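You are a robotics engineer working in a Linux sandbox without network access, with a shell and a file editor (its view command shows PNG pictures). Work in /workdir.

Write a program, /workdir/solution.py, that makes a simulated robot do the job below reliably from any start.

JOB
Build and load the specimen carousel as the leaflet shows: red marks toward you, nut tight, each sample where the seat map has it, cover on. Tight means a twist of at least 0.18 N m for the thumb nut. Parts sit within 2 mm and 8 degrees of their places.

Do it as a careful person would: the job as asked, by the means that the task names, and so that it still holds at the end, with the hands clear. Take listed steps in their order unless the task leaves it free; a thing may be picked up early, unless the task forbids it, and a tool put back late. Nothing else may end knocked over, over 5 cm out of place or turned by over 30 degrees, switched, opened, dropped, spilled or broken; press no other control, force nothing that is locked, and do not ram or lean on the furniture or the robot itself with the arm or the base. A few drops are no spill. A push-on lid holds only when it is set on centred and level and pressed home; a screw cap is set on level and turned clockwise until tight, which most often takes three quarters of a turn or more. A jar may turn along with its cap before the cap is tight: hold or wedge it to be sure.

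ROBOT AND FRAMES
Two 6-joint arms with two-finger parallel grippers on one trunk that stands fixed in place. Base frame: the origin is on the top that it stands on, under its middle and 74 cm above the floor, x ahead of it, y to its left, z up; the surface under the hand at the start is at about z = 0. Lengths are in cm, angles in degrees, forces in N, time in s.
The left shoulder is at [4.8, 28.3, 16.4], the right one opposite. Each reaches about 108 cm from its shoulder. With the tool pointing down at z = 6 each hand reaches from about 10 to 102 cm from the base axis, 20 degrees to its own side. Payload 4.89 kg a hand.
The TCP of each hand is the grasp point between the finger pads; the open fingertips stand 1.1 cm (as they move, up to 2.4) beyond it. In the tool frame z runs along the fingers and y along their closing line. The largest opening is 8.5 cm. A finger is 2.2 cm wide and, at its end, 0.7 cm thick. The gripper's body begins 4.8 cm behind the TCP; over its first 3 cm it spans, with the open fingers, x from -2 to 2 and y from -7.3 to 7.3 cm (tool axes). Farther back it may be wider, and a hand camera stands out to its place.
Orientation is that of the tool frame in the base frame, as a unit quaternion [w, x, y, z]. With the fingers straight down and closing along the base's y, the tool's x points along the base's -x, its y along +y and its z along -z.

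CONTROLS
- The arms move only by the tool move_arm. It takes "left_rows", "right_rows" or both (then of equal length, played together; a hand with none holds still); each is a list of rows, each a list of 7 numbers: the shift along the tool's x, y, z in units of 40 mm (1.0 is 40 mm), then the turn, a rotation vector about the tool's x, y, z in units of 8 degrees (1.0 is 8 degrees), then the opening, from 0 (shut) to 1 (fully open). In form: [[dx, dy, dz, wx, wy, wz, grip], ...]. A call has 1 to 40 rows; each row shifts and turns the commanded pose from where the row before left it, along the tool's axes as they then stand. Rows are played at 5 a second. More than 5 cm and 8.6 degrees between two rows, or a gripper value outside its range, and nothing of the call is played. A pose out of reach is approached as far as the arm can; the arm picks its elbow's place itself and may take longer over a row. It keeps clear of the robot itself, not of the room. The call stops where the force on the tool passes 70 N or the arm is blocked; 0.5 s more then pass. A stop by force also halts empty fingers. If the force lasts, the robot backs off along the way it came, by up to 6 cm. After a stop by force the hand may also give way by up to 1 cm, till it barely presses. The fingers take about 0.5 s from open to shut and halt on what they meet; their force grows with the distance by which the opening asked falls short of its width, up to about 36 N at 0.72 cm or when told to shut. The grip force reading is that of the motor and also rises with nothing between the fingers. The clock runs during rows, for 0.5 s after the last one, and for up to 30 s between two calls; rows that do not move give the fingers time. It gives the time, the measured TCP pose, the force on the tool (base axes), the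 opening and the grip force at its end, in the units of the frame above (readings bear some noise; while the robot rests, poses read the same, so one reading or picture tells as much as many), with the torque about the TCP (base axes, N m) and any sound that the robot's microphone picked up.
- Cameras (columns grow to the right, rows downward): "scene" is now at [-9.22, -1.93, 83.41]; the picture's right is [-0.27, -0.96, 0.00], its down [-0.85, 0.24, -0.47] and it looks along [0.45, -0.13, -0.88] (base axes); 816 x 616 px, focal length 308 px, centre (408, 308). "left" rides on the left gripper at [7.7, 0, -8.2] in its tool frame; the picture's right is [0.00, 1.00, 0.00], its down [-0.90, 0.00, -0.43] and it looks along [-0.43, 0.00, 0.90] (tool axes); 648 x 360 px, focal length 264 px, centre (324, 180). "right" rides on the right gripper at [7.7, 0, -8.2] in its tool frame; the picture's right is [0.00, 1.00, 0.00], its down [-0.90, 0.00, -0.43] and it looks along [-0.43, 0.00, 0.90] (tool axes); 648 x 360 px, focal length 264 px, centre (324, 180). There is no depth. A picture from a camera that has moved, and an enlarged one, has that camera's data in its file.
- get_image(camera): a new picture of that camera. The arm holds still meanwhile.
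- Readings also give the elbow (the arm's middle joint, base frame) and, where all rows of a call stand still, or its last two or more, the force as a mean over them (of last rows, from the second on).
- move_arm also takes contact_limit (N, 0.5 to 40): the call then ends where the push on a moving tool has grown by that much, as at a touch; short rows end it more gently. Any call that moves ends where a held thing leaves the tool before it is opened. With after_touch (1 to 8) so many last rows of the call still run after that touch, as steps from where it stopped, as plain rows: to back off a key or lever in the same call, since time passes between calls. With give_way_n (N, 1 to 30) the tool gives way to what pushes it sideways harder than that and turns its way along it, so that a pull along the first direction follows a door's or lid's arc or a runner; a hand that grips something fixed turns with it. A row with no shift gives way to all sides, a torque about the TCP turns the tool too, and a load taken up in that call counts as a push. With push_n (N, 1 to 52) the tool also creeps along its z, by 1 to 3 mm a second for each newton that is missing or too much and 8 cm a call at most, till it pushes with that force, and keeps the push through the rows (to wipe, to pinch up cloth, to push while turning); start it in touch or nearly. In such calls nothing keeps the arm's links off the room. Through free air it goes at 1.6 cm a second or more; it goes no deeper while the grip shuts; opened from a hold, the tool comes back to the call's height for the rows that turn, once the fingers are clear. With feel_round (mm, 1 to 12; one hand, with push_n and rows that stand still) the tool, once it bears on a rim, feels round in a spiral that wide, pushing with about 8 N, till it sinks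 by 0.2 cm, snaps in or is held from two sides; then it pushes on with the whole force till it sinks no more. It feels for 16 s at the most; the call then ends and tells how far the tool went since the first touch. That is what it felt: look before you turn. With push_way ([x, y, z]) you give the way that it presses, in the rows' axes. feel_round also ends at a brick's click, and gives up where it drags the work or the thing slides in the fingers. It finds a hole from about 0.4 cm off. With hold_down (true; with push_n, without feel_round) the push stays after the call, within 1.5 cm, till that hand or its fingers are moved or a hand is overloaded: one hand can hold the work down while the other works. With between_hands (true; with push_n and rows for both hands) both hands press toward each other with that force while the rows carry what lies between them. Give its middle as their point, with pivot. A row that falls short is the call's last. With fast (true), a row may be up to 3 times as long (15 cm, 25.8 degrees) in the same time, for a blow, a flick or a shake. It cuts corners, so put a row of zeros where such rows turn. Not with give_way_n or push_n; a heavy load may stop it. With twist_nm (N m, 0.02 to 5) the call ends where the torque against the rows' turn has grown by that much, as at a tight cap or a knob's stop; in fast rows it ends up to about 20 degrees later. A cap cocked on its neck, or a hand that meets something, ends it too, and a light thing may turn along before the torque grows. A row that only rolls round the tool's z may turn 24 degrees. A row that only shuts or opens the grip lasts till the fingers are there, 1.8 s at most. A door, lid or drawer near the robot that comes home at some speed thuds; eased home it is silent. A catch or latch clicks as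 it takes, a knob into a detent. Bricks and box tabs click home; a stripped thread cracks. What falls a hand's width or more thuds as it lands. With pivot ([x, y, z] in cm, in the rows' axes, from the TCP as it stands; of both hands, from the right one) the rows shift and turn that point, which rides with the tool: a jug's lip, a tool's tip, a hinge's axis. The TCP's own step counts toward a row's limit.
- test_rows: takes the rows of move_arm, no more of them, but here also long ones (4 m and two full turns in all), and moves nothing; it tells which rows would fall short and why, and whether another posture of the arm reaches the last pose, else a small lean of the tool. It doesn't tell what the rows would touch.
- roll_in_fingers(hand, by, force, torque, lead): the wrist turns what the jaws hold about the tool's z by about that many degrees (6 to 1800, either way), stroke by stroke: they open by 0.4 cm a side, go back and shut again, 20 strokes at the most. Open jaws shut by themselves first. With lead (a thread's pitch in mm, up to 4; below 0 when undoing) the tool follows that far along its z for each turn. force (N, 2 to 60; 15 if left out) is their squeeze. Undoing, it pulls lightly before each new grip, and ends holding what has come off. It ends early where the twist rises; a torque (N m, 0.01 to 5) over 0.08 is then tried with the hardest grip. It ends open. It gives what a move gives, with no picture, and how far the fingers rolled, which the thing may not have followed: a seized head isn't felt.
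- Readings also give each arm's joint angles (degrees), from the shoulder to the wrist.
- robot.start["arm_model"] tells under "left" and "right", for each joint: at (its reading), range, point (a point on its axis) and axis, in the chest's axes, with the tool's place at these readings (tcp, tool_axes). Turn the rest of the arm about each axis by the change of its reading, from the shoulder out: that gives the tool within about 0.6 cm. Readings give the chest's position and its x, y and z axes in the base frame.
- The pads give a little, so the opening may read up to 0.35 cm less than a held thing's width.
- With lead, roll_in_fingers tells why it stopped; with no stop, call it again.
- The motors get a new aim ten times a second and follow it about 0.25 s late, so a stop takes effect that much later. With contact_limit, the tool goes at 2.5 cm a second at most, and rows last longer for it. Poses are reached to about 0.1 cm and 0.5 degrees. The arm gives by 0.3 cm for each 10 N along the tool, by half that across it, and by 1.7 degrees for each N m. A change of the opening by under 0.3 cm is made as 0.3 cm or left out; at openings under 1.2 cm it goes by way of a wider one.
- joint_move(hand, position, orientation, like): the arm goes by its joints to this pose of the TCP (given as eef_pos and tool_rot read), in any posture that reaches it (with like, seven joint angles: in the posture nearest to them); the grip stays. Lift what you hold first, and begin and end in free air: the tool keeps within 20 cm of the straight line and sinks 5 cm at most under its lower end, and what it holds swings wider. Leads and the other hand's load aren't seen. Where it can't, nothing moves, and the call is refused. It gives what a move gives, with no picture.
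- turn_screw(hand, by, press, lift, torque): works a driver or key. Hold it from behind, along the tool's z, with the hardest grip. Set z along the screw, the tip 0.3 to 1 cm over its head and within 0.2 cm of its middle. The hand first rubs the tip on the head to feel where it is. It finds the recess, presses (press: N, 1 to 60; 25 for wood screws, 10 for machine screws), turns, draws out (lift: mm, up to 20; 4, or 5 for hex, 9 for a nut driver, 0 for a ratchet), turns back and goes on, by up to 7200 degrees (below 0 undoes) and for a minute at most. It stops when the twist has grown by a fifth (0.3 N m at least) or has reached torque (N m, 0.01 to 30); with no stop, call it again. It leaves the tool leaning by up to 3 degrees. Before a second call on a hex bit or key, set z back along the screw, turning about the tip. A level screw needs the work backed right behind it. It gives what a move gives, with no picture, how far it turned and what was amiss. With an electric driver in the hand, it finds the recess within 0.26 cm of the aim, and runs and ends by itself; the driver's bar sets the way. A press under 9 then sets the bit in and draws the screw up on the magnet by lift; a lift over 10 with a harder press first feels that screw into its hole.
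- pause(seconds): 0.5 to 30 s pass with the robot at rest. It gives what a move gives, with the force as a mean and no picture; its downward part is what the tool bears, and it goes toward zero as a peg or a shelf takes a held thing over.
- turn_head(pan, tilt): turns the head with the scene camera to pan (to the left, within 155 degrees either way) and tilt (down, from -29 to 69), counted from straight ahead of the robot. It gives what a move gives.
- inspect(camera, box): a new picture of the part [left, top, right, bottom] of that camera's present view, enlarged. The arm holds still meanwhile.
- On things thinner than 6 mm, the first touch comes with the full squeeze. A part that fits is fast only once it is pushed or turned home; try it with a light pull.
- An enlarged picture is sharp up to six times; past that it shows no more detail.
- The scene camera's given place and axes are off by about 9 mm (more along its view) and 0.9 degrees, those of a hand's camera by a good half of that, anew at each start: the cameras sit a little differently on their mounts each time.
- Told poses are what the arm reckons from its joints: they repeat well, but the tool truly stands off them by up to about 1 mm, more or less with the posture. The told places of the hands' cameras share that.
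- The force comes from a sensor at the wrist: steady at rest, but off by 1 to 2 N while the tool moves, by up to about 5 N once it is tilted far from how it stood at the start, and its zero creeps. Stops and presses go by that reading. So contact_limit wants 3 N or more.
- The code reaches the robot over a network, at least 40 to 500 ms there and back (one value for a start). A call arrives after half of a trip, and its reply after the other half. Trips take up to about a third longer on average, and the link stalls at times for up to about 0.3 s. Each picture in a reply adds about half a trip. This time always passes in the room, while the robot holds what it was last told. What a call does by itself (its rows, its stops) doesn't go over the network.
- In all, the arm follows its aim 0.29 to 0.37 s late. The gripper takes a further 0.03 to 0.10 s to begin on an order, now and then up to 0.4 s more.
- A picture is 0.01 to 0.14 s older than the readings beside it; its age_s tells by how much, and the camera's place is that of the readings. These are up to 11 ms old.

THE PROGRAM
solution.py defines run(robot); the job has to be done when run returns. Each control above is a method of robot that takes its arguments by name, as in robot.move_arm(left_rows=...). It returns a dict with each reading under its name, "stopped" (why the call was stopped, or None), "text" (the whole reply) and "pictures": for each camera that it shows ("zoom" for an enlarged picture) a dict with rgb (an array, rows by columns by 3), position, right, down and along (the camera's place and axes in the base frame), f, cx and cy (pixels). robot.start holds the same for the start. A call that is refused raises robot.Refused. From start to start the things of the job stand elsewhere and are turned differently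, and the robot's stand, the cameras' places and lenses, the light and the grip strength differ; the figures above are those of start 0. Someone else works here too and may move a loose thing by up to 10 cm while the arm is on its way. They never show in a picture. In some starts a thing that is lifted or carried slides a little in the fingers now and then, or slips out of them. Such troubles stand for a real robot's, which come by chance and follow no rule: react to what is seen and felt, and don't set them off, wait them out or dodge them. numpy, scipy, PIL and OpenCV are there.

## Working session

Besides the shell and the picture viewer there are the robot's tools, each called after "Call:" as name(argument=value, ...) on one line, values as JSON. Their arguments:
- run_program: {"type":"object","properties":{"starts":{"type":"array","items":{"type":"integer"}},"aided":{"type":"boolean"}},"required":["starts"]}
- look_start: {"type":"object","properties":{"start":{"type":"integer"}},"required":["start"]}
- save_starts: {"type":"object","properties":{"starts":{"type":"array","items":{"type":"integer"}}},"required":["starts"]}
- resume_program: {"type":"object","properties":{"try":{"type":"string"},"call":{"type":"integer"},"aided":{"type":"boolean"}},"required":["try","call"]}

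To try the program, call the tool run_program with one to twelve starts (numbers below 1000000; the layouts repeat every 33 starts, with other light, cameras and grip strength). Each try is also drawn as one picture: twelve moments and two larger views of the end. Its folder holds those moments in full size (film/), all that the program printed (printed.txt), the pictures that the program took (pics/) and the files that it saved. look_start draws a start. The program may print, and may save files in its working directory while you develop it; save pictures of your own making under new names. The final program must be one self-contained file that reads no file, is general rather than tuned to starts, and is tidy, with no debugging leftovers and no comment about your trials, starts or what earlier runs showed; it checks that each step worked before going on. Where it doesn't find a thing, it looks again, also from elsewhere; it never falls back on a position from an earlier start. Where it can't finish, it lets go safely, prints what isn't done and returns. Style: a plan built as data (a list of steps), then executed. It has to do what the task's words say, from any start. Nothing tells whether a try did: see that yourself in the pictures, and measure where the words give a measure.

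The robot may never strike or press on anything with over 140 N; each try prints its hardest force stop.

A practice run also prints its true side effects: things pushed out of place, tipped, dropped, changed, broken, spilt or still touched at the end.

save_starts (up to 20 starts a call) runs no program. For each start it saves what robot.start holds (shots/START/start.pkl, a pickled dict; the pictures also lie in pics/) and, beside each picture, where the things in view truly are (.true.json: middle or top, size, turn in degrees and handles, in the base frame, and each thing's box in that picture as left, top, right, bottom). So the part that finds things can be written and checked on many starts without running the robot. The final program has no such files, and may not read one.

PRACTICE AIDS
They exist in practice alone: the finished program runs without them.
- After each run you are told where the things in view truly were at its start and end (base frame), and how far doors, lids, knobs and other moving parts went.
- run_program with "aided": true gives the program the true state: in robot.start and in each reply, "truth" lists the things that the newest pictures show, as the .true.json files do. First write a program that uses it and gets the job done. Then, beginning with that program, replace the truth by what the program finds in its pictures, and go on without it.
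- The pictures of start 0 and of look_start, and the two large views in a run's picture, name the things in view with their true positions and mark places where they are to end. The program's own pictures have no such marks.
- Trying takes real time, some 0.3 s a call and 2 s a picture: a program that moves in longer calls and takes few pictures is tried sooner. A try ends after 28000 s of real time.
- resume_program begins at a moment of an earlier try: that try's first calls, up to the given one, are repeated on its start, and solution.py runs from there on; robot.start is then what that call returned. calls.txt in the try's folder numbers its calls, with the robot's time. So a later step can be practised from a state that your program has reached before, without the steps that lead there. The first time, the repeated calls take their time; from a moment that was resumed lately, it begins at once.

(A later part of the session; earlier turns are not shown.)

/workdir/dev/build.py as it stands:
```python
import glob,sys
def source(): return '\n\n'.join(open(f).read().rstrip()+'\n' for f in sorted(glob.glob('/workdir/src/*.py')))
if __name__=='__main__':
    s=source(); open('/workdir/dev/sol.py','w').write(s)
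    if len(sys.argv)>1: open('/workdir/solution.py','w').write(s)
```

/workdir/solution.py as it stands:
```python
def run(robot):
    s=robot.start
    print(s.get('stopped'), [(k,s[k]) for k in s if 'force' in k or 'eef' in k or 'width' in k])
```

```bash
cd /workdir && cat /tmp/p1.py; ls runs/059_start79/pics | head -150 | tr '\n' ' '; grep -n "roll_in" runs/059_start79/calls.txt; sed -n '/^FITS/,/^}/p' src/20_shapes.py; grep -n "CUP\|cup" src/20_shapes.py
```

```text
import sys; sys.path.insert(0,'/workdir/dev')
from dbg import *
run=sys.argv[1]; fs=sorted(glob.glob(f'/workdir/runs/{run}/pics/*.png')); a,b=int(sys.argv[2]),int(sys.argv[3]); ims=[]
for f in fs:
    n=int(os.path.basename(f)[:3])
    if a<=n<=b:
        d=loadpic(f); v=View(d); c=v.on_level(v.size/2,1.0)
        ims.append(label(cv2.resize(cv2.imread(f),(324,180),interpolation=cv2.INTER_AREA),f"{os.path.basename(f)[:-4]} eye {v.eye.round().astype(int)} at {c[:2].round().astype(int)}"))
print(len(ims)); mont(ims[:20],4)
000_left.json 000_left.png 000_right.json 000_right.png 000_scene.json 000_scene.png 008_right.json 008_right.png 009_left.json 009_left.png 010_zoom.json 010_zoom.png 011_zoom.json 011_zoom.png 015_zoom.json 015_zoom.png 019_zoom.json 019_zoom.png 022_zoom.json 022_zoom.png 023_right.json 023_right.png 029_zoom.json 029_zoom.png 033_zoom.json 033_zoom.png 036_zoom.json 036_zoom.png 037_left.json 037_left.png 041_left.json 041_left.png 042_zoom.json 042_zoom.png 043_zoom.json 043_zoom.png 044_zoom.json 044_zoom.png 046_zoom.json 046_zoom.png 047_zoom.json 047_zoom.png 048_zoom.json 048_zoom.png 049_zoom.json 049_zoom.png 051_zoom.json 051_zoom.png 052_zoom.json 052_zoom.png 054_zoom.json 054_zoom.png 055_zoom.json 055_zoom.png 060_right.json 060_right.png 061_zoom.json 061_zoom.png 062_zoom.json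 062_zoom.png 063_zoom.json 063_zoom.png 065_zoom.json 065_zoom.png 066_zoom.json 066_zoom.png 071_left.json 071_left.png 072_zoom.json 072_zoom.png 073_zoom.json 073_zoom.png 074_zoom.json 074_zoom.png 076_zoom.json 076_zoom.png 077_zoom.json 077_zoom.png 082_right.json 082_right.png 083_zoom.json 083_zoom.png 084_zoom.json 084_zoom.png 088_left.json 088_left.png 091_left.json 091_left.png 095_right.json 095_right.png 096_zoom.json 096_zoom.png 100_zoom.json 100_zoom.png 109_zoom.json 109_zoom.png 110_zoom.json 110_zoom.png 118_zoom.json 118_zoom.png 121_zoom.json 121_zoom.png 127_right.json 127_right.png 128_zoom.json 128_zoom.png 134_zoom.json 134_zoom.png 142_zoom.json 142_zoom.png 143_zoom.json 143_zoom.png 151_zoom.json 151_zoom.png 154_zoom.json 154_zoom.png 162_zoom.json 162_zoom.png 163_zoom.json 163_zoom.png 171_zoom.json 171_zoom.png 174_zoom.json 174_zoom.png 182_zoom.json 182_zoom.png 183_zoom.json 183_zoom.png 191_zoom.json 191_zoom.png 197_zoom.json 197_zoom.png 210_zoom.json 210_zoom.png 217_zoom.json 217_zoom.png 218_zoom.json 218_zoom.png 231_zoom.json 231_zoom.png 237_zoom.json 237_zoom.png 245_zoom.json 245_zoom.png 254_zoom.json 254_zoom.png 257_left.json 257_left.png 258_zoom.json 258_zoom.png 189:189 357.5 s roll_in_fingers
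190:190 406.9 s roll_in_fingers
191:191 456.2 s roll_in_fingers
192:192 476.3 s roll_in_fingers
FITS = {SHUTTLE: Fit(5.4, 0.08, 0.7, STAND, 1.0, 0.6, 2.4, 5, 30),
        SLEEVE: Fit(2.2, 0, 0.6, SHUTTLE, 4.1, 3.0, 5.3, 0, 30),
        TURRET: Fit(2.42, PLATE_TOP, 1.4, SHUTTLE, 2.9, 0.85, 4.3, 7, 30),
        NUT: Fit(2.6, 0, 0.6, TURRET, 0.9, 1.1, 2.1, 0, 4),
        COVER: Fit(2.14, COVER_TOP, 4.5, TURRET, 0.7, 0.4, 4.5, 7, 30),
        **dict.fromkeys(SAMPLES, Fit(2 * DISC_RADIUS, 0, (PIN_TOP + DISC_TOP) / 2, TURRET, PIN_TOP, 0.56, 2.3, 0, 18))}


@dataclass(eq=False)
class Board:
    """A card that leans back over its foot plate."""
    half: tuple
    top: float
    lean: float

    def solids(self, pose):
        card = pose @ pose_of([-self.half[0], 0, 0], turn([0, 1, 0], self.lean)) @ pose_of([0.3, 0, 0])
        return [Solid.standing(pose, 0, 0.4, self.half),
                Solid.standing(card, 0, self.top / math.cos(math.radians(self.lean)), (0.3, self.half[1])),
                Solid.standing(pose @ pose_of([self.half[0] - 3.5, 0, 0]), 0, 18, (3.5, self.half[1]))]

    def rim(self, inset):
        """Points that far inside the card's foot and sides."""
        depth, width = self.half
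        foot = [[inset - depth, y, 0] for y in np.linspace(2 - width, width - 2, 16)]
        slope = math.tan(math.radians(self.lean))
        sides = [[z * slope - depth, side * (width - inset), z] for z in range(3, 25, 3) for side in (-1, 1)]
        return np.array(foot + sides)


BOARDS = Board((9.65, 21.0), 26.6, 29.0), Board((8.2, 12.0), 25.7, 26.5)    # the leaflet and the seat map


def beyond_boards(stand):
    """The card of the next workplace, which stands back to back with the leaflet."""
    return Board((9.65, 20.3), 25.6, 29.0).solids(stand @ upright((52.3, 0, 0), 180))
78:    """With so many sides to its crystal: 0 for a round one, and None for the cup."""
166:    ("beam current cup", None, (163, 161, 154)),
177:CUP, SMALL = SAMPLES[0], [SLEEVE, NUT, *SAMPLES]
```

```bash
cd /workdir && export OMP_NUM_THREADS=1; sed -n 193,300p runs/059_start79/calls.txt | tr '\n' ';' | cut -c1-2600; python3 /tmp/p1.py 059_start79 197 310; sed -n 70,100p src/20_shapes.py; grep -n "DISC_RADIUS\s*[,=]" src/*.py | head -3
```

```text
193 477.5 s move_arm;194 477.6 s inspect;195 478.5 s test_rows;196 483.1 s move_arm;197 483.2 s test_rows;198 488.7 s move_arm;199 488.8 s inspect;200 492.1 s move_arm;201 494.8 s move_arm;202 495.9 s move_arm;203 496.9 s move_arm;204 499.1 s move_arm;205 499.9 s test_rows;206 501.7 s move_arm;207 501.8 s inspect;208 505.4 s move_arm;209 508.0 s move_arm;210 509.1 s move_arm;211 510.6 s move_arm;212 512.9 s move_arm;213 513.7 s test_rows;214 519.8 s move_arm;215 519.8 s inspect;216 521.5 s test_rows;217 523.2 s move_arm;218 523.2 s get_image;219 523.9 s inspect;220 527.0 s test_rows;221 532.4 s move_arm;222 532.5 s inspect;223 535.9 s move_arm;224 538.5 s move_arm;225 539.5 s move_arm;226 540.6 s move_arm;227 542.8 s move_arm;228 543.5 s test_rows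;229 545.4 s move_arm;230 545.4 s inspect;231 548.9 s move_arm;232 551.6 s move_arm;233 552.6 s move_arm;234 554.3 s move_arm;235 554.5 s test_rows;236 556.8 s move_arm;237 556.8 s inspect;238 557.2 s inspect;239 558.5 s move_arm;240 559.5 s move_arm;241 561.4 s move_arm;242 562.9 s move_arm;243 564.3 s move_arm;244 564.4 s inspect;245 566.5 s test_rows;246 569.4 s move_arm;247 569.5 s inspect;248 573.2 s move_arm;249 575.6 s move_arm;250 576.7 s move_arm;251 578.3 s move_arm;252 578.8 s test_rows;253 582.4 s move_arm;254 582.5 s inspect;255 583.0 s inspect;256 584.4 s move_arm;257 585.4 s move_arm;258 587.3 s move_arm;259 588.3 s move_arm;260 589.8 s move_arm;261 591.0 s move_arm;262 591.1 s inspect;263 593.3 s test_rows;264 596.2 s move_arm;265 596.2 s inspect;266 600.0 s move_arm;267 602.7 s move_arm;268 603.7 s move_arm;269 605.4 s move_arm;270 605.8 s test_rows;271 609.0 s move_arm;272 609.1 s inspect;273 609.4 s inspect;274 610.7 s move_arm;275 611.8 s move_arm;276 613.6 s move_arm;277 615.1 s move_arm;278 616.5 s move_arm;279 616.6 s inspect;280 618.0 s test_rows;281 622.6 s move_arm;282 622.8 s test_rows;283 628.0 s move_arm;284 628.1 s inspect;285 631.8 s move_arm;286 634.3 s move_arm;287 635.3 s move_arm;288 637.0 s move_arm;289 637.4 s test_rows;290 641.2 s move_arm;291 641.2 s inspect;292 641.7 s inspect;293 643.1 s move_arm;294 644.1 s move_arm;295 646.0 s move_arm;296 647.0 s move_arm;297 648.5 s move_arm;298 649.7 s move_arm;299 649.8 s inspect;300 650.8 s test_rows;
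20

def cover_shape():
    shape = Shape(0.15).barrel(1.08, COVER_TOP, KNOB_TOP - 0.15, top=False).ring(0.95, KNOB_TOP)
    return shape.ring(6.0, COVER_TOP).ring(5.66, COVER_TOP - 0.23).ring(6.0, 0).ring(5.66, 0)


@cache
def sample_shape(sides):
    """With so many sides to its crystal: 0 for a round one, and None for the cup."""
    shape = Shape(0.07).barrel(0.16, 0, PIN_TOP, top=False).barrel(DISC_RADIUS, PIN_TOP, DISC_TOP)
    if sides is None:
        return shape.barrel(0.74, DISC_TOP, SAMPLE_TOP).ring(0.25, SAMPLE_TOP)
    if sides:
        return shape.prism(circle(0.82, sides) @ turn(UP, 90)[:2, :2], DISC_TOP, SAMPLE_TOP)
    return shape.barrel(0.74, DISC_TOP, SAMPLE_TOP)


@dataclass(eq=False)
class Kind:
    """A kind of thing: its edges, the room it takes up, and where it belongs on the stand."""
    name: str
    shape: Shape
    body: tuple                # layers of (low, high, half sizes, radius)
    seat: np.ndarray = None    # its final pose in the stand's frame
    period: float = 0.0        # the turn after which it looks the same; 0 for a round thing
    colour: tuple = None       # of a small thing; a sample's is that of its crystal
    tilts: tuple = (0,)        # at which it can come to rest

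    @property
    def height(self):
        return self.body[-1][1]
src/20_shapes.py:8:PIN_TOP, DISC_TOP, SAMPLE_TOP, DISC_RADIUS = 0.84, 1.2, 2.07, 0.95
src/20_shapes.py:79:    shape = Shape(0.07).barrel(0.16, 0, PIN_TOP, top=False).barrel(DISC_RADIUS, PIN_TOP, DISC_TOP)
src/20_shapes.py:200:        **dict.fromkeys(SAMPLES, Fit(2 * DISC_RADIUS, 0, (PIN_TOP + DISC_TOP) / 2, TURRET, PIN_TOP, 0.56, 2.3, 0, 18))}
```

View /tmp/m0.png

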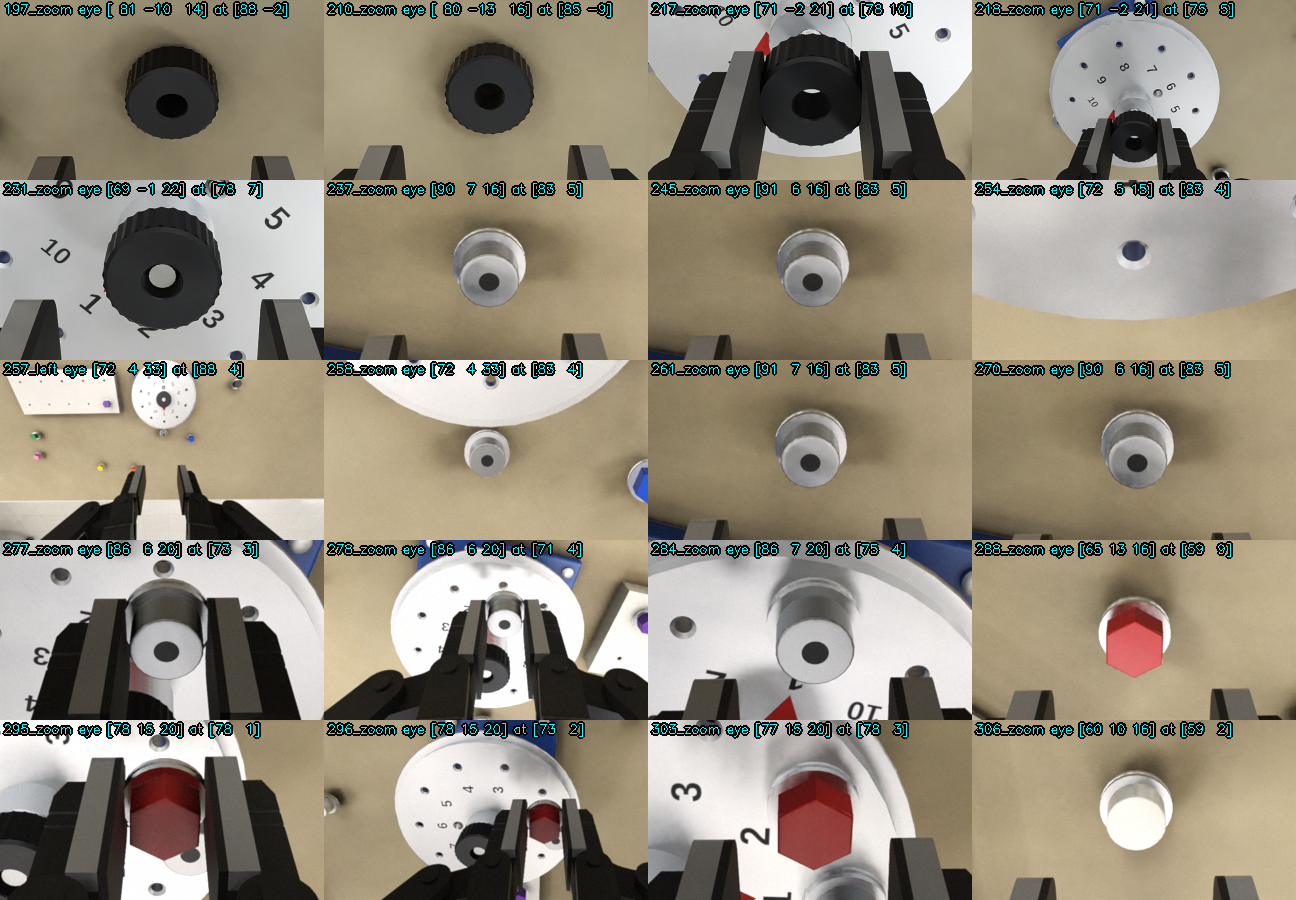

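```bash
cd /workdir && python3 dev/lint.py; python3 dev/build.py x && cp solution.py dev/cand_067.py && wc -l solution.py && head -30 solution.py && grep -n "open(\|pickle\|np.save\|imwrite\|np.load" solution.py; python3 -c "import solution"
```

```text
unused ['run']
attr never read set()
match_pattern {'score'}
undefined set()
2403 lines; longest 120 ; >120: 0
[]
2403 solution.py
"""Builds and loads the specimen carousel.

The parts are found by fitting their known edges to the hand cameras' pictures. Each one is looked at again before it
is gripped, in the fingers, and in its place. The steps are listed in PLAN, at the end of the file.
"""

import copy
import math
from contextlib import suppress
from dataclasses import dataclass
from functools import cache, cached_property
from itertools import compress, islice, product, takewhile, zip_longest

import cv2
import numpy as np
from scipy.optimize import least_squares, linear_sum_assignment
from scipy.spatial.distance import cdist
from scipy.spatial.transform import Rotation


# ---------------------------------------------------------------- geometry
# Lengths are in cm and angles in degrees. A pose is a 4 x 4 matrix.

UP = np.array([0.0, 0.0, 1.0])


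def unit(v):
    v = np.asarray(v, float)
    return v / np.maximum(np.linalg.norm(v, axis=-1, keepdims=True), 1e-12)
```

Call:
run_program(starts=[122,90,91,92,93,94,95,96,97,99,101,102])

```text
start 122: the program ran to its end; ended at 888 s after 412 calls; force stops 0; side effects: none; picture: runs/067_start122/film.png
truly, at the start (base frame, cm): stage shuttle middle [23.2, -18.5, 2.8], turned 164.0 degrees; height sleeve middle [35.2, -0.3, 0.6], turned 142.0 degrees; stub turret middle [21.2, -38.6, 1.0], turned -180.0 degrees; beam current cup middle [31.1, -17.3, 1.0], turned 160.0 degrees; alumina sample middle [39.5, -13.7, 1.0], turned -134.0 degrees; malachite sample middle [12.4, -3.2, 1.0], turned -145.0 degrees; graphite sample middle [37.3, -6.8, 1.0], turned -43.0 degrees; rhodonite sample middle [12.2, -9.9, 1.0], turned 33.0 degrees; azurite sample middle [21.1, -2.0, 2.0], turned 40.0 degrees; carnelian sample middle [21.9, 2.7, 0.8], turned 27.0 degrees; fluorite sample middle [11.4, 10.2, 1.0], turned 96.0 degrees; dust cover middle [41.1, 17.3, 2.7], turned 99.0 degrees; thumb nut middle [33.1, -22.2, 0.6], turned 178.0 degrees; seat map middle [58.7, 21.6, 12.8], turned -90.0 degrees; leaflet middle [78.6, -4.5, 13.3], turned 90.0 degrees; leaflet middle [55.2, -22.3, 13.3], turned -84.0 degrees
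truly, at the end (base frame, cm): stage shuttle middle [25.5, -4.5, 6.3], turned -89.0 degrees; stub turret middle [25.5, -4.4, 7.1], turned -91.0 degrees; beam current cup middle [21.2, -4.4, 7.2], turned 179.0 degrees; garnet sample middle [22.1, -6.9, 7.2], turned 31.0 degrees; alumina sample middle [24.2, -8.5, 7.2], turned -85.0 degrees; malachite sample middle [26.8, -8.5, 7.2], turned 177.0 degrees; sulphur sample middle [29.0, -7.0, 7.2], turned -20.0 degrees; graphite sample middle [29.8, -4.4, 7.2], turned -30.0 degrees; rhodonite sample middle [29.0, -1.9, 7.2], turned -2.0 degrees; azurite sample middle [26.9, -0.4, 7.2], turned 54.0 degrees; carnelian sample middle [24.3, -0.3, 7.2], turned 89.0 degrees; fluorite sample middle [22.1, -1.9, 7.2], turned -29.0 degrees; dust cover middle [25.5, -4.4, 9.0], turned 98.0 degrees; thumb nut middle [25.5, -4.5, 8.7], turned 173.0 degrees; stub storage block middle [26.6, 17.2, 0.8], turned -91.0 degrees; leaflet middle [55.2, -22.3, 13.3], turned -84.0 degrees
truly, parts that move: curing box door turns from 0 (shut) to 110 (open) degrees: 0 at the start, 0 to 0 on the way, 0 at the end
Done: find the stand
Done: find the parts
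Done: loosen jammed samples
Done: clear the stand
Done: put the shuttle on the dowels
Done: put the sleeve on the post
Done: put the turret on the post
Done: screw the thumb nut tight
Done: put the beam current cup in seat 1
Done: put the garnet in seat 2
Done: put the alumina in seat 3
Done: put the malachite in seat 4
Done: put the sulphur in seat 5
Done: put the graphite in seat 6
Done: put the rhodonite in seat 7
Done: put the azurite in seat 8
Done: put the carnelian in seat 9
Done: put the fluorite in seat 10
Done: check the seats
Done: put the cover on
Done: take the hands clear

start 90: the program ran to its end; ended at 878 s after 416 calls; force stops 0; side effects: none; picture: runs/067_start90/film.png
truly, at the start (base frame, cm): stage shuttle middle [41.9, -17.2, 2.8], turned 43.0 degrees; stub turret middle [14.2, -19.9, 1.0], turned -19.0 degrees; beam current cup middle [24.1, -0.3, 2.0], turned -117.0 degrees; garnet sample middle [31.3, 33.0, 1.0], turned 50.0 degrees; alumina sample middle [41.7, -7.6, 1.0], turned -157.0 degrees; malachite sample middle [39.5, 22.1, 1.0], turned 55.0 degrees; sulphur sample middle [23.5, 34.8, 1.0], turned 164.0 degrees; graphite sample middle [17.1, 2.0, 1.0], turned 179.0 degrees; rhodonite sample middle [18.2, 15.0, 1.0], turned -70.0 degrees; azurite sample middle [45.5, 30.0, 1.0], turned 63.0 degrees; carnelian sample middle [17.6, 25.5, 1.0], turned 0.0 degrees; fluorite sample middle [35.0, -6.8, 0.9], turned -159.0 degrees; dust cover middle [38.8, 12.2, 2.7], turned -91.0 degrees; thumb nut middle [26.9, -23.2, 0.6], turned -67.0 degrees; seat map middle [58.0, 21.4, 12.8], turned -89.0 degrees; leaflet middle [57.4, -14.5, 13.3], turned -90.0 degrees
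truly, at the end (base frame, cm): height sleeve middle [25.5, -4.5, 5.5], turned -13.0 degrees; stub turret middle [25.5, -4.5, 7.1], turned -91.0 degrees; beam current cup middle [21.2, -4.4, 7.2], turned -134.0 degrees; garnet sample middle [22.0, -7.0, 7.2], turned 28.0 degrees; alumina sample middle [24.1, -8.6, 7.2], turned -99.0 degrees; malachite sample middle [26.7, -8.7, 7.2], turned 88.0 degrees; sulphur sample middle [28.9, -7.1, 7.2], turned 53.0 degrees; graphite sample middle [29.8, -4.6, 7.2], turned 146.0 degrees; rhodonite sample middle [29.0, -2.1, 7.2], turned -93.0 degrees; azurite sample middle [26.9, -0.5, 7.2], turned 53.0 degrees; carnelian sample middle [24.3, -0.4, 7.2], turned -3.0 degrees; fluorite sample middle [22.1, -1.9, 7.2], turned -151.0 degrees; dust cover middle [25.5, -4.5, 9.0], turned -93.0 degrees; thumb nut middle [25.5, -4.5, 8.7], turned -61.0 degrees; stub storage block middle [26.5, 17.0, 0.8], turned -90.0 degrees; leaflet middle [57.4, -14.5, 13.3], turned -90.0 degrees
Done: find the stand
Done: find the parts
Done: loosen jammed samples
Done: clear the stand
Done: put the shuttle on the dowels
Setback: the sleeve isn't where it was
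Done: put the sleeve on the post
Done: put the turret on the post
Done: screw the thumb nut tight
Done: put the beam current cup in seat 1
Done: put the garnet in seat 2
Done: put the alumina in seat 3
Done: put the malachite in seat 4
Done: put the sulphur in seat 5
Done: put the graphite in seat 6
Done: put the rhodonite in seat 7
Done: put the azurite in seat 8
Done: put the carnelian in seat 9
Done: put the fluorite in seat 10
Done: check the seats
Done: put the cover on
Done: take the hands clear

start 91: the program ran to its end; ended at 804 s after 389 calls; force stops 0; side effects: none; picture: runs/067_start91/film.png
truly, at the start (base frame, cm): stage shuttle middle [11.5, -8.3, 2.8], turned -179.0 degrees; height sleeve middle [32.8, -22.6, 0.6], turned 113.0 degrees; stub turret middle [29.9, -35.4, 1.0], turned 101.0 degrees; beam current cup middle [9.1, 0.2, 1.0], turned -63.0 degrees; garnet sample middle [31.5, 8.6, 1.0], turned 4.0 degrees; alumina sample middle [30.4, -12.9, 1.0], turned 5.0 degrees; malachite sample middle [29.6, 2.4, 1.0], turned 72.0 degrees; sulphur sample middle [31.5, 33.7, 1.0], turned -22.0 degrees; graphite sample middle [38.8, -15.4, 1.0], turned -39.0 degrees; rhodonite sample middle [35.3, -8.0, 1.0], turned -36.0 degrees; azurite sample middle [21.4, -19.3, 1.0], turned 125.0 degrees; carnelian sample middle [10.4, 7.7, 1.0], turned 137.0 degrees; fluorite sample middle [13.3, 29.4, 1.0], turned -109.0 degrees; dust cover middle [36.0, 21.5, 2.7], turned -180.0 degrees; thumb nut middle [33.3, -3.2, 0.6], turned -122.0 degrees; leaflet middle [52.4, -19.5, 13.3], turned -90.0 degrees
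truly, at the end (base frame, cm): stage shuttle middle [20.5, -9.5, 6.3], turned -90.0 degrees; stub turret middle [20.5, -9.5, 7.1], turned -90.0 degrees; beam current cup middle [16.2, -9.5, 7.2], turned -63.0 degrees; garnet sample middle [17.0, -12.0, 7.2], turned -91.0 degrees; alumina sample middle [19.2, -13.6, 7.2], turned 7.0 degrees; malachite sample middle [21.8, -13.6, 7.2], turned 89.0 degrees; sulphur sample middle [23.9, -12.0, 7.2], turned -89.0 degrees; graphite sample middle [24.8, -9.5, 7.2], turned 22.0 degrees; rhodonite sample middle [23.9, -7.0, 7.2], turned -1.0 degrees; azurite sample middle [21.8, -5.4, 7.2], turned 127.0 degrees; carnelian sample middle [19.1, -5.4, 7.2], turned 89.0 degrees; fluorite sample middle [17.0, -7.0, 7.2], turned -149.0 degrees; dust cover middle [20.4, -9.5, 9.0], turned 166.0 degrees; thumb nut middle [20.5, -9.5, 8.7], turned -145.0 degrees; stub storage block middle [21.5, 12.0, 0.8], turned -90.0 degrees; leaflet middle [52.4, -19.5, 13.3], turned -90.0 degrees
Done: find the stand
Done: find the parts
Done: loosen jammed samples
Done: clear the stand
Done: put the shuttle on the dowels
Done: put the sleeve on the post
Setback: the turret slipped out of the fingers
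Done: put the turret on the post
Done: screw the thumb nut tight
Setback: the beam current cup isn't where it was
Done: put the beam current cup in seat 1
Done: put the garnet in seat 2
Done: put the alumina in seat 3
Done: put the malachite in seat 4
Done: put the sulphur in seat 5
Done: put the graphite in seat 6
Done: put the rhodonite in seat 7
Done: put the azurite in seat 8
Done: put the carnelian in seat 9
Done: put the fluorite in seat 10
Done: check the seats
Done: put the cover on
Done: take the hands clear

start 92: the program ran to its end; ended at 1037 s after 430 calls; force stops 0; side effects: none; picture: runs/067_start92/film.png
truly, at the start (base frame, cm): stage shuttle middle [33.1, -17.0, 2.8], turned -1.0 degrees; height sleeve middle [38.2, -25.9, 0.6], turned -149.0 degrees; stub turret middle [20.6, -32.9, 1.0], turned -172.0 degrees; beam current cup middle [36.8, -5.3, 1.0], turned 161.0 degrees; garnet sample middle [12.7, 21.3, 1.0], turned 155.0 degrees; alumina sample middle [42.6, -10.3, 1.0], turned 41.0 degrees; malachite sample middle [15.3, -9.6, 1.0], turned 106.0 degrees; sulphur sample middle [23.0, -17.1, 1.0], turned 155.0 degrees; graphite sample middle [23.7, -22.1, 1.0], turned 141.0 degrees; rhodonite sample middle [34.3, 23.6, 1.0], turned -18.0 degrees; azurite sample middle [38.9, 19.7, 1.0], turned -112.0 degrees; carnelian sample middle [21.3, -4.7, 2.0], turned -93.0 degrees; fluorite sample middle [18.4, 8.9, 1.0], turned 97.0 degrees; dust cover middle [40.6, 10.2, 2.7], turned 94.0 degrees; thumb nut middle [12.1, -4.7, 0.6], turned -112.0 degrees; leaflet middle [56.1, -20.6, 13.3], turned -90.0 degrees
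truly, at the end (base frame, cm): stage shuttle middle [25.5, -9.5, 6.3], turned -90.0 degrees; stub turret middle [25.5, -9.5, 7.1], turned -91.0 degrees; beam current cup middle [21.2, -9.4, 7.2], turned 130.0 degrees; garnet sample middle [22.0, -12.0, 7.2], turned 150.0 degrees; alumina sample middle [24.1, -13.5, 7.2], turned 129.0 degrees; malachite sample middle [26.8, -13.6, 7.2], turned 89.0 degrees; sulphur sample middle [28.9, -12.1, 7.2], turned -162.0 degrees; graphite sample middle [29.8, -9.6, 7.2], turned 110.0 degrees; rhodonite sample middle [29.0, -7.0, 7.2], turned -92.0 degrees; azurite sample middle [26.9, -5.4, 7.2], turned -89.0 degrees; carnelian sample middle [24.2, -5.4, 7.2], turned 179.0 degrees; fluorite sample middle [22.0, -6.9, 7.2], turned -149.0 degrees; dust cover middle [25.5, -9.4, 9.0], turned 94.0 degrees; thumb nut middle [25.5, -9.5, 8.7], turned -108.0 degrees; stub storage block middle [26.5, 12.0, 0.8], turned -90.0 degrees; leaflet middle [56.1, -20.6, 13.3], turned -90.0 degrees
Done: find the stand
Done: find the parts
Done: loosen jammed samples
Done: clear the stand
Done: put the shuttle on the dowels
Done: put the sleeve on the post
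Done: put the turret on the post
Done: screw the thumb nut tight
Done: put the beam current cup in seat 1
Done: put the garnet in seat 2
Done: put the alumina in seat 3
Done: put the malachite in seat 4
Done: put the sulphur in seat 5
Done: put the graphite in seat 6
Done: put the rhodonite in seat 7
Done: put the azurite in seat 8
Done: put the carnelian in seat 9
Done: put the fluorite in seat 10
Done: check the seats
Done: put the cover on
Done: take the hands clear

start 93: the program ran to its end; ended at 778 s after 378 calls; force stops 0; side effects: none; picture: runs/067_start93/film.png
truly, at the start (base frame, cm): stage shuttle middle [36.1, -22.8, 2.8], turned 97.0 degrees; height sleeve middle [14.5, -7.3, 0.6], turned -142.0 degrees; stub turret middle [23.6, -36.8, 1.0], turned -113.0 degrees; beam current cup middle [44.1, -6.2, 1.0], turned 28.0 degrees; garnet sample middle [39.3, 27.6, 1.0], turned -136.0 degrees; alumina sample middle [17.6, -17.1, 1.0], turned 76.0 degrees; malachite sample middle [29.5, 34.2, 1.0], turned -115.0 degrees; sulphur sample middle [43.5, 28.9, 1.0], turned -81.0 degrees; graphite sample middle [41.0, -14.0, 1.0], turned 168.0 degrees; rhodonite sample middle [12.9, 1.9, 1.0], turned -176.0 degrees; azurite sample middle [23.9, 32.5, 1.0], turned -102.0 degrees; carnelian sample middle [17.7, 9.0, 1.0], turned -52.0 degrees; fluorite sample middle [6.1, 16.3, 1.0], turned -163.0 degrees; dust cover middle [40.0, 12.5, 2.7], turned -90.0 degrees; thumb nut middle [38.7, -4.2, 0.6], turned 168.0 degrees; leaflet middle [57.4, -14.5, 13.3], turned -90.0 degrees
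truly, at the end (base frame, cm): stage shuttle middle [25.5, -4.5, 6.3], turned -90.0 degrees; stub turret middle [25.5, -4.5, 7.1], turned -89.0 degrees; beam current cup middle [21.2, -4.6, 7.2], turned 14.0 degrees; garnet sample middle [22.1, -7.1, 7.2], turned 90.0 degrees; alumina sample middle [24.2, -8.6, 7.2], turned 136.0 degrees; malachite sample middle [26.9, -8.6, 7.2], turned -179.0 degrees; sulphur sample middle [29.0, -7.0, 7.2], turned -88.0 degrees; graphite sample middle [29.8, -4.5, 7.2], turned -162.0 degrees; rhodonite sample middle [29.0, -1.9, 7.2], turned -88.0 degrees; azurite sample middle [26.8, -0.4, 7.2], turned -89.0 degrees; carnelian sample middle [24.1, -0.5, 7.2], turned 1.0 degrees; fluorite sample middle [22.0, -2.0, 7.2], turned 90.0 degrees; dust cover middle [25.4, -4.5, 9.0], turned -85.0 degrees; thumb nut middle [25.5, -4.5, 8.7], turned 152.0 degrees; stub storage block middle [26.5, 17.0, 0.8], turned -90.0 degrees; leaflet middle [57.4, -14.5, 13.3], turned -90.0 degrees
Done: find the stand
Done: find the parts
Done: loosen jammed samples
Done: clear the stand
Done: put the shuttle on the dowels
Setback: the sleeve slipped out of the fingers
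Done: put the sleeve on the post
Done: put the turret on the post
Done: screw the thumb nut tight
Done: put the beam current cup in seat 1
Done: put the garnet in seat 2
Done: put the alumina in seat 3
Done: put the malachite in seat 4
Done: put the sulphur in seat 5
Done: put the graphite in seat 6
Done: put the rhodonite in seat 7
Done: put the azurite in seat 8
Done: put the carnelian in seat 9
Done: put the fluorite in seat 10
Done: check the seats
Done: put the cover on
Done: take the hands clear

start 94: the program ran to its end; ended at 965 s after 474 calls; force stops 0; side effects: none; picture: runs/067_start94/film.png
truly, at the start (base frame, cm): stage shuttle middle [38.3, -4.8, 2.8], turned -90.0 degrees; height sleeve middle [17.0, -27.5, 0.6], turned 146.0 degrees; stub turret middle [30.7, -32.5, 1.0], turned -179.0 degrees; beam current cup middle [16.0, -16.7, 1.0], turned -154.0 degrees; garnet sample middle [20.5, 31.1, 1.0], turned -71.0 degrees; alumina sample middle [36.7, -20.0, 1.0], turned 141.0 degrees; malachite sample middle [31.7, 29.2, 1.0], turned -71.0 degrees; sulphur sample middle [22.7, 21.2, 1.9], turned 158.0 degrees; graphite sample middle [4.0, 18.7, 1.0], turned -137.0 degrees; rhodonite sample middle [26.5, -2.5, 1.0], turned -30.0 degrees; azurite sample middle [32.0, -15.7, 1.0], turned -29.0 degrees; carnelian sample middle [32.7, 24.8, 1.0], turned 101.0 degrees; fluorite sample middle [30.3, -6.4, 1.0], turned 167.0 degrees; dust cover middle [35.0, 7.5, 2.7], turned -90.0 degrees; thumb nut middle [12.1, -8.1, 0.6], turned -75.0 degrees; leaflet middle [52.4, -19.5, 13.3], turned -90.0 degrees
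truly, at the end (base frame, cm): stage shuttle middle [20.5, -9.5, 6.3], turned -89.0 degrees; stub turret middle [20.5, -9.5, 7.1], turned -90.0 degrees; beam current cup middle [16.2, -9.5, 7.2], turned -138.0 degrees; garnet sample middle [17.0, -12.0, 7.2], turned -91.0 degrees; alumina sample middle [19.2, -13.5, 7.2], turned -128.0 degrees; malachite sample middle [21.8, -13.5, 7.2], turned -93.0 degrees; sulphur sample middle [23.9, -12.0, 7.2], turned 56.0 degrees; graphite sample middle [24.8, -9.5, 7.2], turned -138.0 degrees; rhodonite sample middle [24.0, -7.0, 7.2], turned 1.0 degrees; azurite sample middle [21.8, -5.4, 7.2], turned -19.0 degrees; carnelian sample middle [19.2, -5.4, 7.2], turned 89.0 degrees; fluorite sample middle [17.0, -6.9, 7.2], turned -30.0 degrees; dust cover middle [20.5, -9.5, 9.0], turned -120.0 degrees; thumb nut middle [20.5, -9.5, 8.7], turned -55.0 degrees; stub storage block middle [21.0, 12.2, 0.8], turned -87.0 degrees; leaflet middle [52.4, -19.5, 13.3], turned -90.0 degrees
Done: find the stand
Done: find the parts
Done: loosen jammed samples
Done: clear the stand
Done: put the shuttle on the dowels
Done: put the sleeve on the post
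Done: put the turret on the post
Done: screw the thumb nut tight
Done: put the beam current cup in seat 1
Done: put the garnet in seat 2
Done: put the alumina in seat 3
Done: put the malachite in seat 4
Done: put the sulphur in seat 5
Done: put the graphite in seat 6
Done: put the rhodonite in seat 7
Done: put the azurite in seat 8
Done: put the carnelian in seat 9
Setback: the fluorite slipped out of the fingers
Done: put the fluorite in seat 10
Done: check the seats
Done: put the cover on
Done: take the hands clear

start 95: the program ran to its end; ended at 1021 s after 426 calls; force stops 0; side effects: none; picture: runs/067_start95/film.png
truly, at the start (base frame, cm): stage shuttle middle [15.5, -22.0, 2.8], turned 35.0 degrees; height sleeve middle [31.2, -30.8, 0.6], turned 44.0 degrees; stub turret middle [25.0, -43.3, 1.0], turned -65.0 degrees; beam current cup middle [21.0, 32.5, 1.0], turned 149.0 degrees; garnet sample middle [11.9, 15.8, 1.0], turned 6.0 degrees; alumina sample middle [11.1, -12.9, 1.0], turned -116.0 degrees; malachite sample middle [32.5, 21.3, 1.0], turned -69.0 degrees; sulphur sample middle [34.9, -15.6, 1.0], turned -110.0 degrees; graphite sample middle [22.0, -20.7, 0.9], turned 148.0 degrees; rhodonite sample middle [12.7, -5.5, 1.0], turned 18.0 degrees; azurite sample middle [31.7, -9.9, 1.0], turned 31.0 degrees; carnelian sample middle [27.3, 27.6, 1.0], turned 120.0 degrees; fluorite sample middle [38.4, -9.3, 1.0], turned 76.0 degrees; dust cover middle [34.2, 6.0, 2.7], turned -92.0 degrees; thumb nut middle [27.3, -25.2, 0.6], turned -170.0 degrees; seat map middle [53.6, 16.7, 12.8], turned -89.0 degrees
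truly, at the end (base frame, cm): stub turret middle [20.5, -9.5, 7.1], turned -91.0 degrees; beam current cup middle [16.2, -9.5, 7.2], turned 131.0 degrees; garnet sample middle [17.0, -12.0, 7.2], turned -92.0 degrees; alumina sample middle [19.1, -13.6, 7.2], turned -164.0 degrees; malachite sample middle [21.7, -13.6, 7.2], turned -93.0 degrees; sulphur sample middle [23.9, -12.1, 7.2], turned -17.0 degrees; graphite sample middle [24.8, -9.6, 7.2], turned 84.0 degrees; rhodonite sample middle [24.0, -7.0, 7.2], turned 0.0 degrees; azurite sample middle [21.9, -5.4, 7.2], turned -163.0 degrees; carnelian sample middle [19.2, -5.4, 7.2], turned 178.0 degrees; fluorite sample middle [17.1, -6.9, 7.2], turned 90.0 degrees; dust cover middle [20.4, -9.5, 9.0], turned -91.0 degrees; thumb nut middle [20.5, -9.5, 8.7], turned -178.0 degrees; stub storage block middle [21.5, 12.0, 0.8], turned -90.0 degrees; leaflet middle [52.4, -19.5, 13.3], turned -90.0 degrees
Done: find the stand
Done: find the parts
Done: loosen jammed samples
Done: clear the stand
Done: put the shuttle on the dowels
Done: put the sleeve on the post
Done: put the turret on the post
Done: screw the thumb nut tight
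Done: put the beam current cup in seat 1
Done: put the garnet in seat 2
Done: put the alumina in seat 3
Done: put the malachite in seat 4
Done: put the sulphur in seat 5
Done: put the graphite in seat 6
Done: put the rhodonite in seat 7
Done: put the azurite in seat 8
Done: put the carnelian in seat 9
Done: put the fluorite in seat 10
Done: check the seats
Done: put the cover on
Done: take the hands clear

start 96: the program ran to its end; ended at 801 s after 399 calls; force stops 0; side effects: none; picture: runs/067_start96/film.png
truly, at the start (base frame, cm): stage shuttle middle [23.3, -22.1, 2.8], turned 165.0 degrees; height sleeve middle [35.1, -17.0, 0.6], turned -117.0 degrees; stub turret middle [23.0, -40.4, 1.0], turned 13.0 degrees; beam current cup middle [38.2, 18.3, 1.0], turned 132.0 degrees; garnet sample middle [29.9, -10.1, 1.0], turned 52.0 degrees; alumina sample middle [30.5, -2.4, 1.0], turned -140.0 degrees; malachite sample middle [11.2, -0.9, 1.0], turned 180.0 degrees; sulphur sample middle [25.2, 22.0, 1.9], turned -38.0 degrees; graphite sample middle [21.1, -15.5, 2.0], turned -39.0 degrees; rhodonite sample middle [13.2, 10.5, 1.0], turned 137.0 degrees; azurite sample middle [8.1, -14.5, 1.0], turned -56.0 degrees; carnelian sample middle [9.4, -9.0, 1.0], turned 89.0 degrees; fluorite sample middle [34.8, -7.9, 1.0], turned 180.0 degrees; dust cover middle [35.0, 7.5, 2.7], turned -90.0 degrees; thumb nut middle [33.7, -23.0, 0.6], turned -133.0 degrees; seat map middle [52.3, 20.2, 12.8], turned -92.0 degrees
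truly, at the end (base frame, cm): stage shuttle middle [20.5, -9.5, 6.3], turned -89.0 degrees; height sleeve middle [20.5, -9.5, 5.5], turned -130.0 degrees; stub turret middle [20.5, -9.5, 7.1], turned -88.0 degrees; beam current cup middle [16.3, -9.6, 7.2], turned 87.0 degrees; garnet sample middle [17.1, -12.1, 7.2], turned 152.0 degrees; alumina sample middle [19.3, -13.6, 7.2], turned -78.0 degrees; malachite sample middle [22.0, -13.5, 7.2], turned 179.0 degrees; sulphur sample middle [24.0, -11.9, 7.2], turned -88.0 degrees; graphite sample middle [24.8, -9.4, 7.2], turned 8.0 degrees; rhodonite sample middle [24.0, -6.9, 7.2], turned 91.0 degrees; azurite sample middle [21.8, -5.4, 7.2], turned -86.0 degrees; carnelian sample middle [19.1, -5.4, 7.2], turned 89.0 degrees; fluorite sample middle [17.0, -7.1, 7.2], turned -148.0 degrees; dust cover middle [20.5, -9.5, 9.0], turned -119.0 degrees; thumb nut middle [20.5, -9.5, 8.7], turned -139.0 degrees; stub storage block middle [21.9, 13.1, 0.8], turned -96.0 degrees
Done: find the stand
Done: find the parts
Done: loosen jammed samples
Done: clear the stand
Done: put the shuttle on the dowels
Done: put the sleeve on the post
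Done: put the turret on the post
Done: screw the thumb nut tight
Done: put the beam current cup in seat 1
Done: put the garnet in seat 2
Done: put the alumina in seat 3
Done: put the malachite in seat 4
Done: put the sulphur in seat 5
Done: put the graphite in seat 6
Done: put the rhodonite in seat 7
Done: put the azurite in seat 8
Done: put the carnelian in seat 9
Done: put the fluorite in seat 10
Done: check the seats
Done: put the cover on
Done: take the hands clear

start 97: the program ran to its end; ended at 1378 s after 641 calls; force stops 0; side effects: none; picture: runs/067_start97/film.png
truly, at the start (base frame, cm): stage shuttle middle [36.7, -0.6, 2.8], turned 29.0 degrees; height sleeve middle [16.4, -1.7, 0.6], turned 40.0 degrees; stub turret middle [21.5, -24.0, 1.0], turned 91.0 degrees; beam current cup middle [44.7, 25.4, 1.0], turned -151.0 degrees; garnet sample middle [19.3, 11.0, 1.0], turned -77.0 degrees; alumina sample middle [36.7, -7.2, 1.0], turned 23.0 degrees; malachite sample middle [32.7, 31.6, 1.0], turned -68.0 degrees; graphite sample middle [18.5, 6.0, 1.0], turned 103.0 degrees; rhodonite sample middle [16.6, -9.0, 0.9], turned -150.0 degrees; azurite sample middle [29.0, -5.8, 2.0], turned 71.0 degrees; carnelian sample middle [39.4, 24.4, 1.0], turned 139.0 degrees; fluorite sample middle [18.3, 21.8, 1.0], turned -63.0 degrees; dust cover middle [40.0, 12.5, 2.7], turned -90.0 degrees; thumb nut middle [33.4, -16.9, 0.6], turned -39.0 degrees; leaflet middle [54.4, -18.4, 13.3], turned -89.0 degrees; seat map middle [56.4, 17.3, 12.8], turned -91.0 degrees
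truly, at the end (base frame, cm): stage shuttle middle [25.5, -4.5, 6.3], turned -91.0 degrees; height sleeve middle [25.5, -4.5, 5.5], turned 45.0 degrees; stub turret middle [25.5, -4.5, 7.1], turned -92.0 degrees; beam current cup middle [21.2, -4.3, 7.2], turned 178.0 degrees; garnet sample middle [21.9, -6.8, 7.2], turned -151.0 degrees; alumina sample middle [24.0, -8.5, 7.2], turned 21.0 degrees; malachite sample middle [26.7, -8.6, 7.2], turned -94.0 degrees; sulphur sample middle [28.9, -7.1, 7.2], turned -19.0 degrees; graphite sample middle [29.8, -4.6, 7.2], turned 42.0 degrees; rhodonite sample middle [29.1, -2.1, 7.2], turned 88.0 degrees; azurite sample middle [27.0, -0.4, 7.2], turned -91.0 degrees; carnelian sample middle [24.3, -0.3, 7.2], turned 177.0 degrees; fluorite sample middle [22.1, -1.8, 7.2], turned -31.0 degrees; dust cover middle [25.4, -4.4, 9.0], turned -92.0 degrees; thumb nut middle [25.5, -4.5, 8.7], turned -40.0 degrees; stub storage block middle [26.6, 17.1, 0.8], turned -90.0 degrees
Done: find the stand
Done: find the parts
Done: loosen jammed samples
Setback: the rhodonite isn't where it was
Setback: not to be found: rhodonite
Done: clear the stand
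Done: put the shuttle on the dowels
Setback: the fingers shut to 0.0 cm on the sleeve
Setback: the sleeve isn't where it was
Done: put the sleeve on the post
Done: put the turret on the post
Done: screw the thumb nut tight
Done: put the beam current cup in seat 1
Done: put the garnet in seat 2
Done: put the alumina in seat 3
Done: put the malachite in seat 4
Done: put the sulphur in seat 5
Done: put the graphite in seat 6
Setback: the fingers met something on their way to the rhodonite
Done: put the rhodonite in seat 7
Done: put the azurite in seat 8
Done: put the carnelian in seat 9
Done: put the fluorite in seat 10
Done: check the seats
Done: put the cover on
Done: take the hands clear

start 99: the program ran to its end; ended at 882 s after 411 calls; force stops 0; side effects: none; picture: runs/067_start99/film.png
truly, at the start (base frame, cm): stage shuttle middle [30.9, -24.0, 2.8], turned 84.0 degrees; beam current cup middle [18.6, 30.8, 1.0], turned 172.0 degrees; garnet sample middle [9.1, 8.6, 1.0], turned 59.0 degrees; alumina sample middle [16.6, -4.1, 1.0], turned 29.0 degrees; malachite sample middle [9.1, 24.8, 1.0], turned 47.0 degrees; sulphur sample middle [15.6, 18.6, 1.0], turned 151.0 degrees; graphite sample middle [44.1, -13.4, 1.0], turned -17.0 degrees; rhodonite sample middle [42.5, -8.8, 1.0], turned -91.0 degrees; azurite sample middle [33.9, -5.8, 1.0], turned -110.0 degrees; carnelian sample middle [37.0, 29.2, 1.0], turned -49.0 degrees; fluorite sample middle [40.9, 0.0, 1.0], turned 97.0 degrees; dust cover middle [39.6, 15.2, 2.7], turned -87.0 degrees; thumb nut middle [41.1, -18.0, 0.6], turned 47.0 degrees; leaflet middle [57.4, -14.5, 13.3], turned -90.0 degrees; seat map middle [57.4, 24.4, 12.8], turned -93.0 degrees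; leaflet middle [78.6, -4.5, 13.3], turned 90.0 degrees
truly, at the end (base frame, cm): stage shuttle middle [25.5, -4.5, 6.3], turned -89.0 degrees; stub turret middle [25.5, -4.5, 7.1], turned -89.0 degrees; beam current cup middle [21.2, -4.6, 7.2], turned 114.0 degrees; garnet sample middle [22.1, -7.1, 7.2], turned 31.0 degrees; alumina sample middle [24.2, -8.6, 7.2], turned 89.0 degrees; malachite sample middle [26.9, -8.6, 7.2], turned 91.0 degrees; sulphur sample middle [29.0, -7.0, 7.2], turned -17.0 degrees; graphite sample middle [29.8, -4.5, 7.2], turned 59.0 degrees; rhodonite sample middle [28.9, -1.9, 7.2], turned -88.0 degrees; azurite sample middle [26.8, -0.4, 7.2], turned 126.0 degrees; carnelian sample middle [24.1, -0.4, 7.2], turned 0.0 degrees; fluorite sample middle [22.0, -2.1, 7.2], turned 152.0 degrees; dust cover middle [25.6, -4.6, 9.0], turned -86.0 degrees; thumb nut middle [25.5, -4.5, 8.7], turned 24.0 degrees; stub storage block middle [26.5, 17.0, 0.8], turned -90.0 degrees; leaflet middle [57.4, -14.5, 13.3], turned -90.0 degrees
Done: find the stand
Done: find the parts
Done: loosen jammed samples
Done: clear the stand
Done: put the shuttle on the dowels
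Done: put the sleeve on the post
Done: put the turret on the post
Done: screw the thumb nut tight
Done: put the beam current cup in seat 1
Done: put the garnet in seat 2
Done: put the alumina in seat 3
Done: put the malachite in seat 4
Done: put the sulphur in seat 5
Done: put the graphite in seat 6
Done: put the rhodonite in seat 7
Done: put the azurite in seat 8
Done: put the carnelian in seat 9
Done: put the fluorite in seat 10
Done: check the seats
Done: put the cover on
Done: take the hands clear

start 101: the program ran to its end; ended at 910 s after 396 calls; force stops 0; side effects: none; picture: runs/067_start101/film.png
truly, at the start (base frame, cm): stage shuttle middle [39.5, -17.1, 2.8], turned -118.0 degrees; height sleeve middle [8.5, -9.3, 0.6], turned -149.0 degrees; stub turret middle [30.4, -37.2, 1.0], turned -5.0 degrees; beam current cup middle [8.5, 2.9, 1.0], turned -162.0 degrees; garnet sample middle [31.2, -13.4, 1.0], turned 118.0 degrees; alumina sample middle [40.2, 24.4, 1.0], turned 57.0 degrees; malachite sample middle [1.6, 16.8, 1.0], turned -21.0 degrees; sulphur sample middle [38.0, -6.1, 1.0], turned 121.0 degrees; graphite sample middle [36.6, -27.6, 1.0], turned -92.0 degrees; rhodonite sample middle [29.3, -23.7, 1.0], turned 72.0 degrees; azurite sample middle [16.9, 6.0, 1.0], turned 99.0 degrees; carnelian sample middle [16.0, -9.8, 1.0], turned 42.0 degrees; fluorite sample middle [23.6, -5.2, 2.0], turned -66.0 degrees; dust cover middle [40.1, 8.5, 2.7], turned -90.0 degrees; thumb nut middle [11.8, -4.5, 0.6], turned -117.0 degrees; seat map middle [58.4, 17.7, 12.8], turned -89.0 degrees
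truly, at the end (base frame, cm): stage shuttle middle [25.5, -9.5, 6.3], turned -91.0 degrees; stub turret middle [25.5, -9.5, 7.1], turned -91.0 degrees; beam current cup middle [21.3, -9.4, 7.2], turned -148.0 degrees; garnet sample middle [22.0, -11.9, 7.2], turned 29.0 degrees; alumina sample middle [24.1, -13.6, 7.2], turned 42.0 degrees; malachite sample middle [26.8, -13.7, 7.2], turned 91.0 degrees; sulphur sample middle [29.0, -12.1, 7.2], turned 124.0 degrees; graphite sample middle [29.9, -9.6, 7.2], turned -49.0 degrees; rhodonite sample middle [29.1, -7.1, 7.2], turned 89.0 degrees; azurite sample middle [27.0, -5.5, 7.2], turned -18.0 degrees; carnelian sample middle [24.3, -5.4, 7.2], turned -4.0 degrees; fluorite sample middle [22.1, -6.9, 7.2], turned -31.0 degrees; dust cover middle [25.6, -9.6, 9.0], turned -122.0 degrees; thumb nut middle [25.5, -9.5, 8.7], turned -131.0 degrees; stub storage block middle [26.5, 12.2, 0.8], turned -90.0 degrees; leaflet middle [57.4, -19.5, 13.3], turned -90.0 degrees
Done: find the stand
Done: find the parts
Done: loosen jammed samples
Done: clear the stand
Done: put the shuttle on the dowels
Done: put the sleeve on the post
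Done: put the turret on the post
Setback: the thumb nut slipped out of the fingers
Done: screw the thumb nut tight
Done: put the beam current cup in seat 1
Done: put the garnet in seat 2
Done: put the alumina in seat 3
Done: put the malachite in seat 4
Done: put the sulphur in seat 5
Done: put the graphite in seat 6
Done: put the rhodonite in seat 7
Done: put the azurite in seat 8
Done: put the carnelian in seat 9
Done: put the fluorite in seat 10
Done: check the seats
Done: put the cover on
Done: take the hands clear

start 102: the simulator could not run this start; take another
```

```bash
cd /workdir && cmp solution.py dev/cand_067.py && echo same; ls runs | tail -14; ls runs/067_start97 runs/067_start97/film; for d in runs/067_*; do echo "$d: $(grep -c Setback $d/printed.txt) setbacks, $(grep -c '^Done' $d/printed.txt) done, $(grep -c roll_in $d/calls.txt) roll calls"; done
```

```text
same
064_start77
065_start77
066_start77
067_start101
067_start122
067_start90
067_start91
067_start92
067_start93
067_start94
067_start95
067_start96
067_start97
067_start99
runs/067_start97:
calls.txt
film
film.png
pics
printed.txt
solution.py

runs/067_start97/film:
00_0s.png
01_44s.png
02_80s.png
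03_146s.png
04_222s.png
05_317s.png
06_447s.png
07_625s.png
08_845s.png
09_1048s.png
10_1225s.png
11_1378s.png
runs/067_start101: 1 setbacks, 21 done, 4 roll calls
runs/067_start122: 0 setbacks, 21 done, 4 roll calls
runs/067_start90: 1 setbacks, 21 done, 4 roll calls
runs/067_start91: 2 setbacks, 21 done, 4 roll calls
runs/067_start92: 0 setbacks, 21 done, 3 roll calls
runs/067_start93: 1 setbacks, 21 done, 4 roll calls
runs/067_start94: 1 setbacks, 21 done, 3 roll calls
runs/067_start95: 0 setbacks, 21 done, 4 roll calls
runs/067_start96: 0 setbacks, 21 done, 4 roll calls
runs/067_start97: 5 setbacks, 21 done, 4 roll calls
runs/067_start99: 0 setbacks, 21 done, 3 roll calls
```

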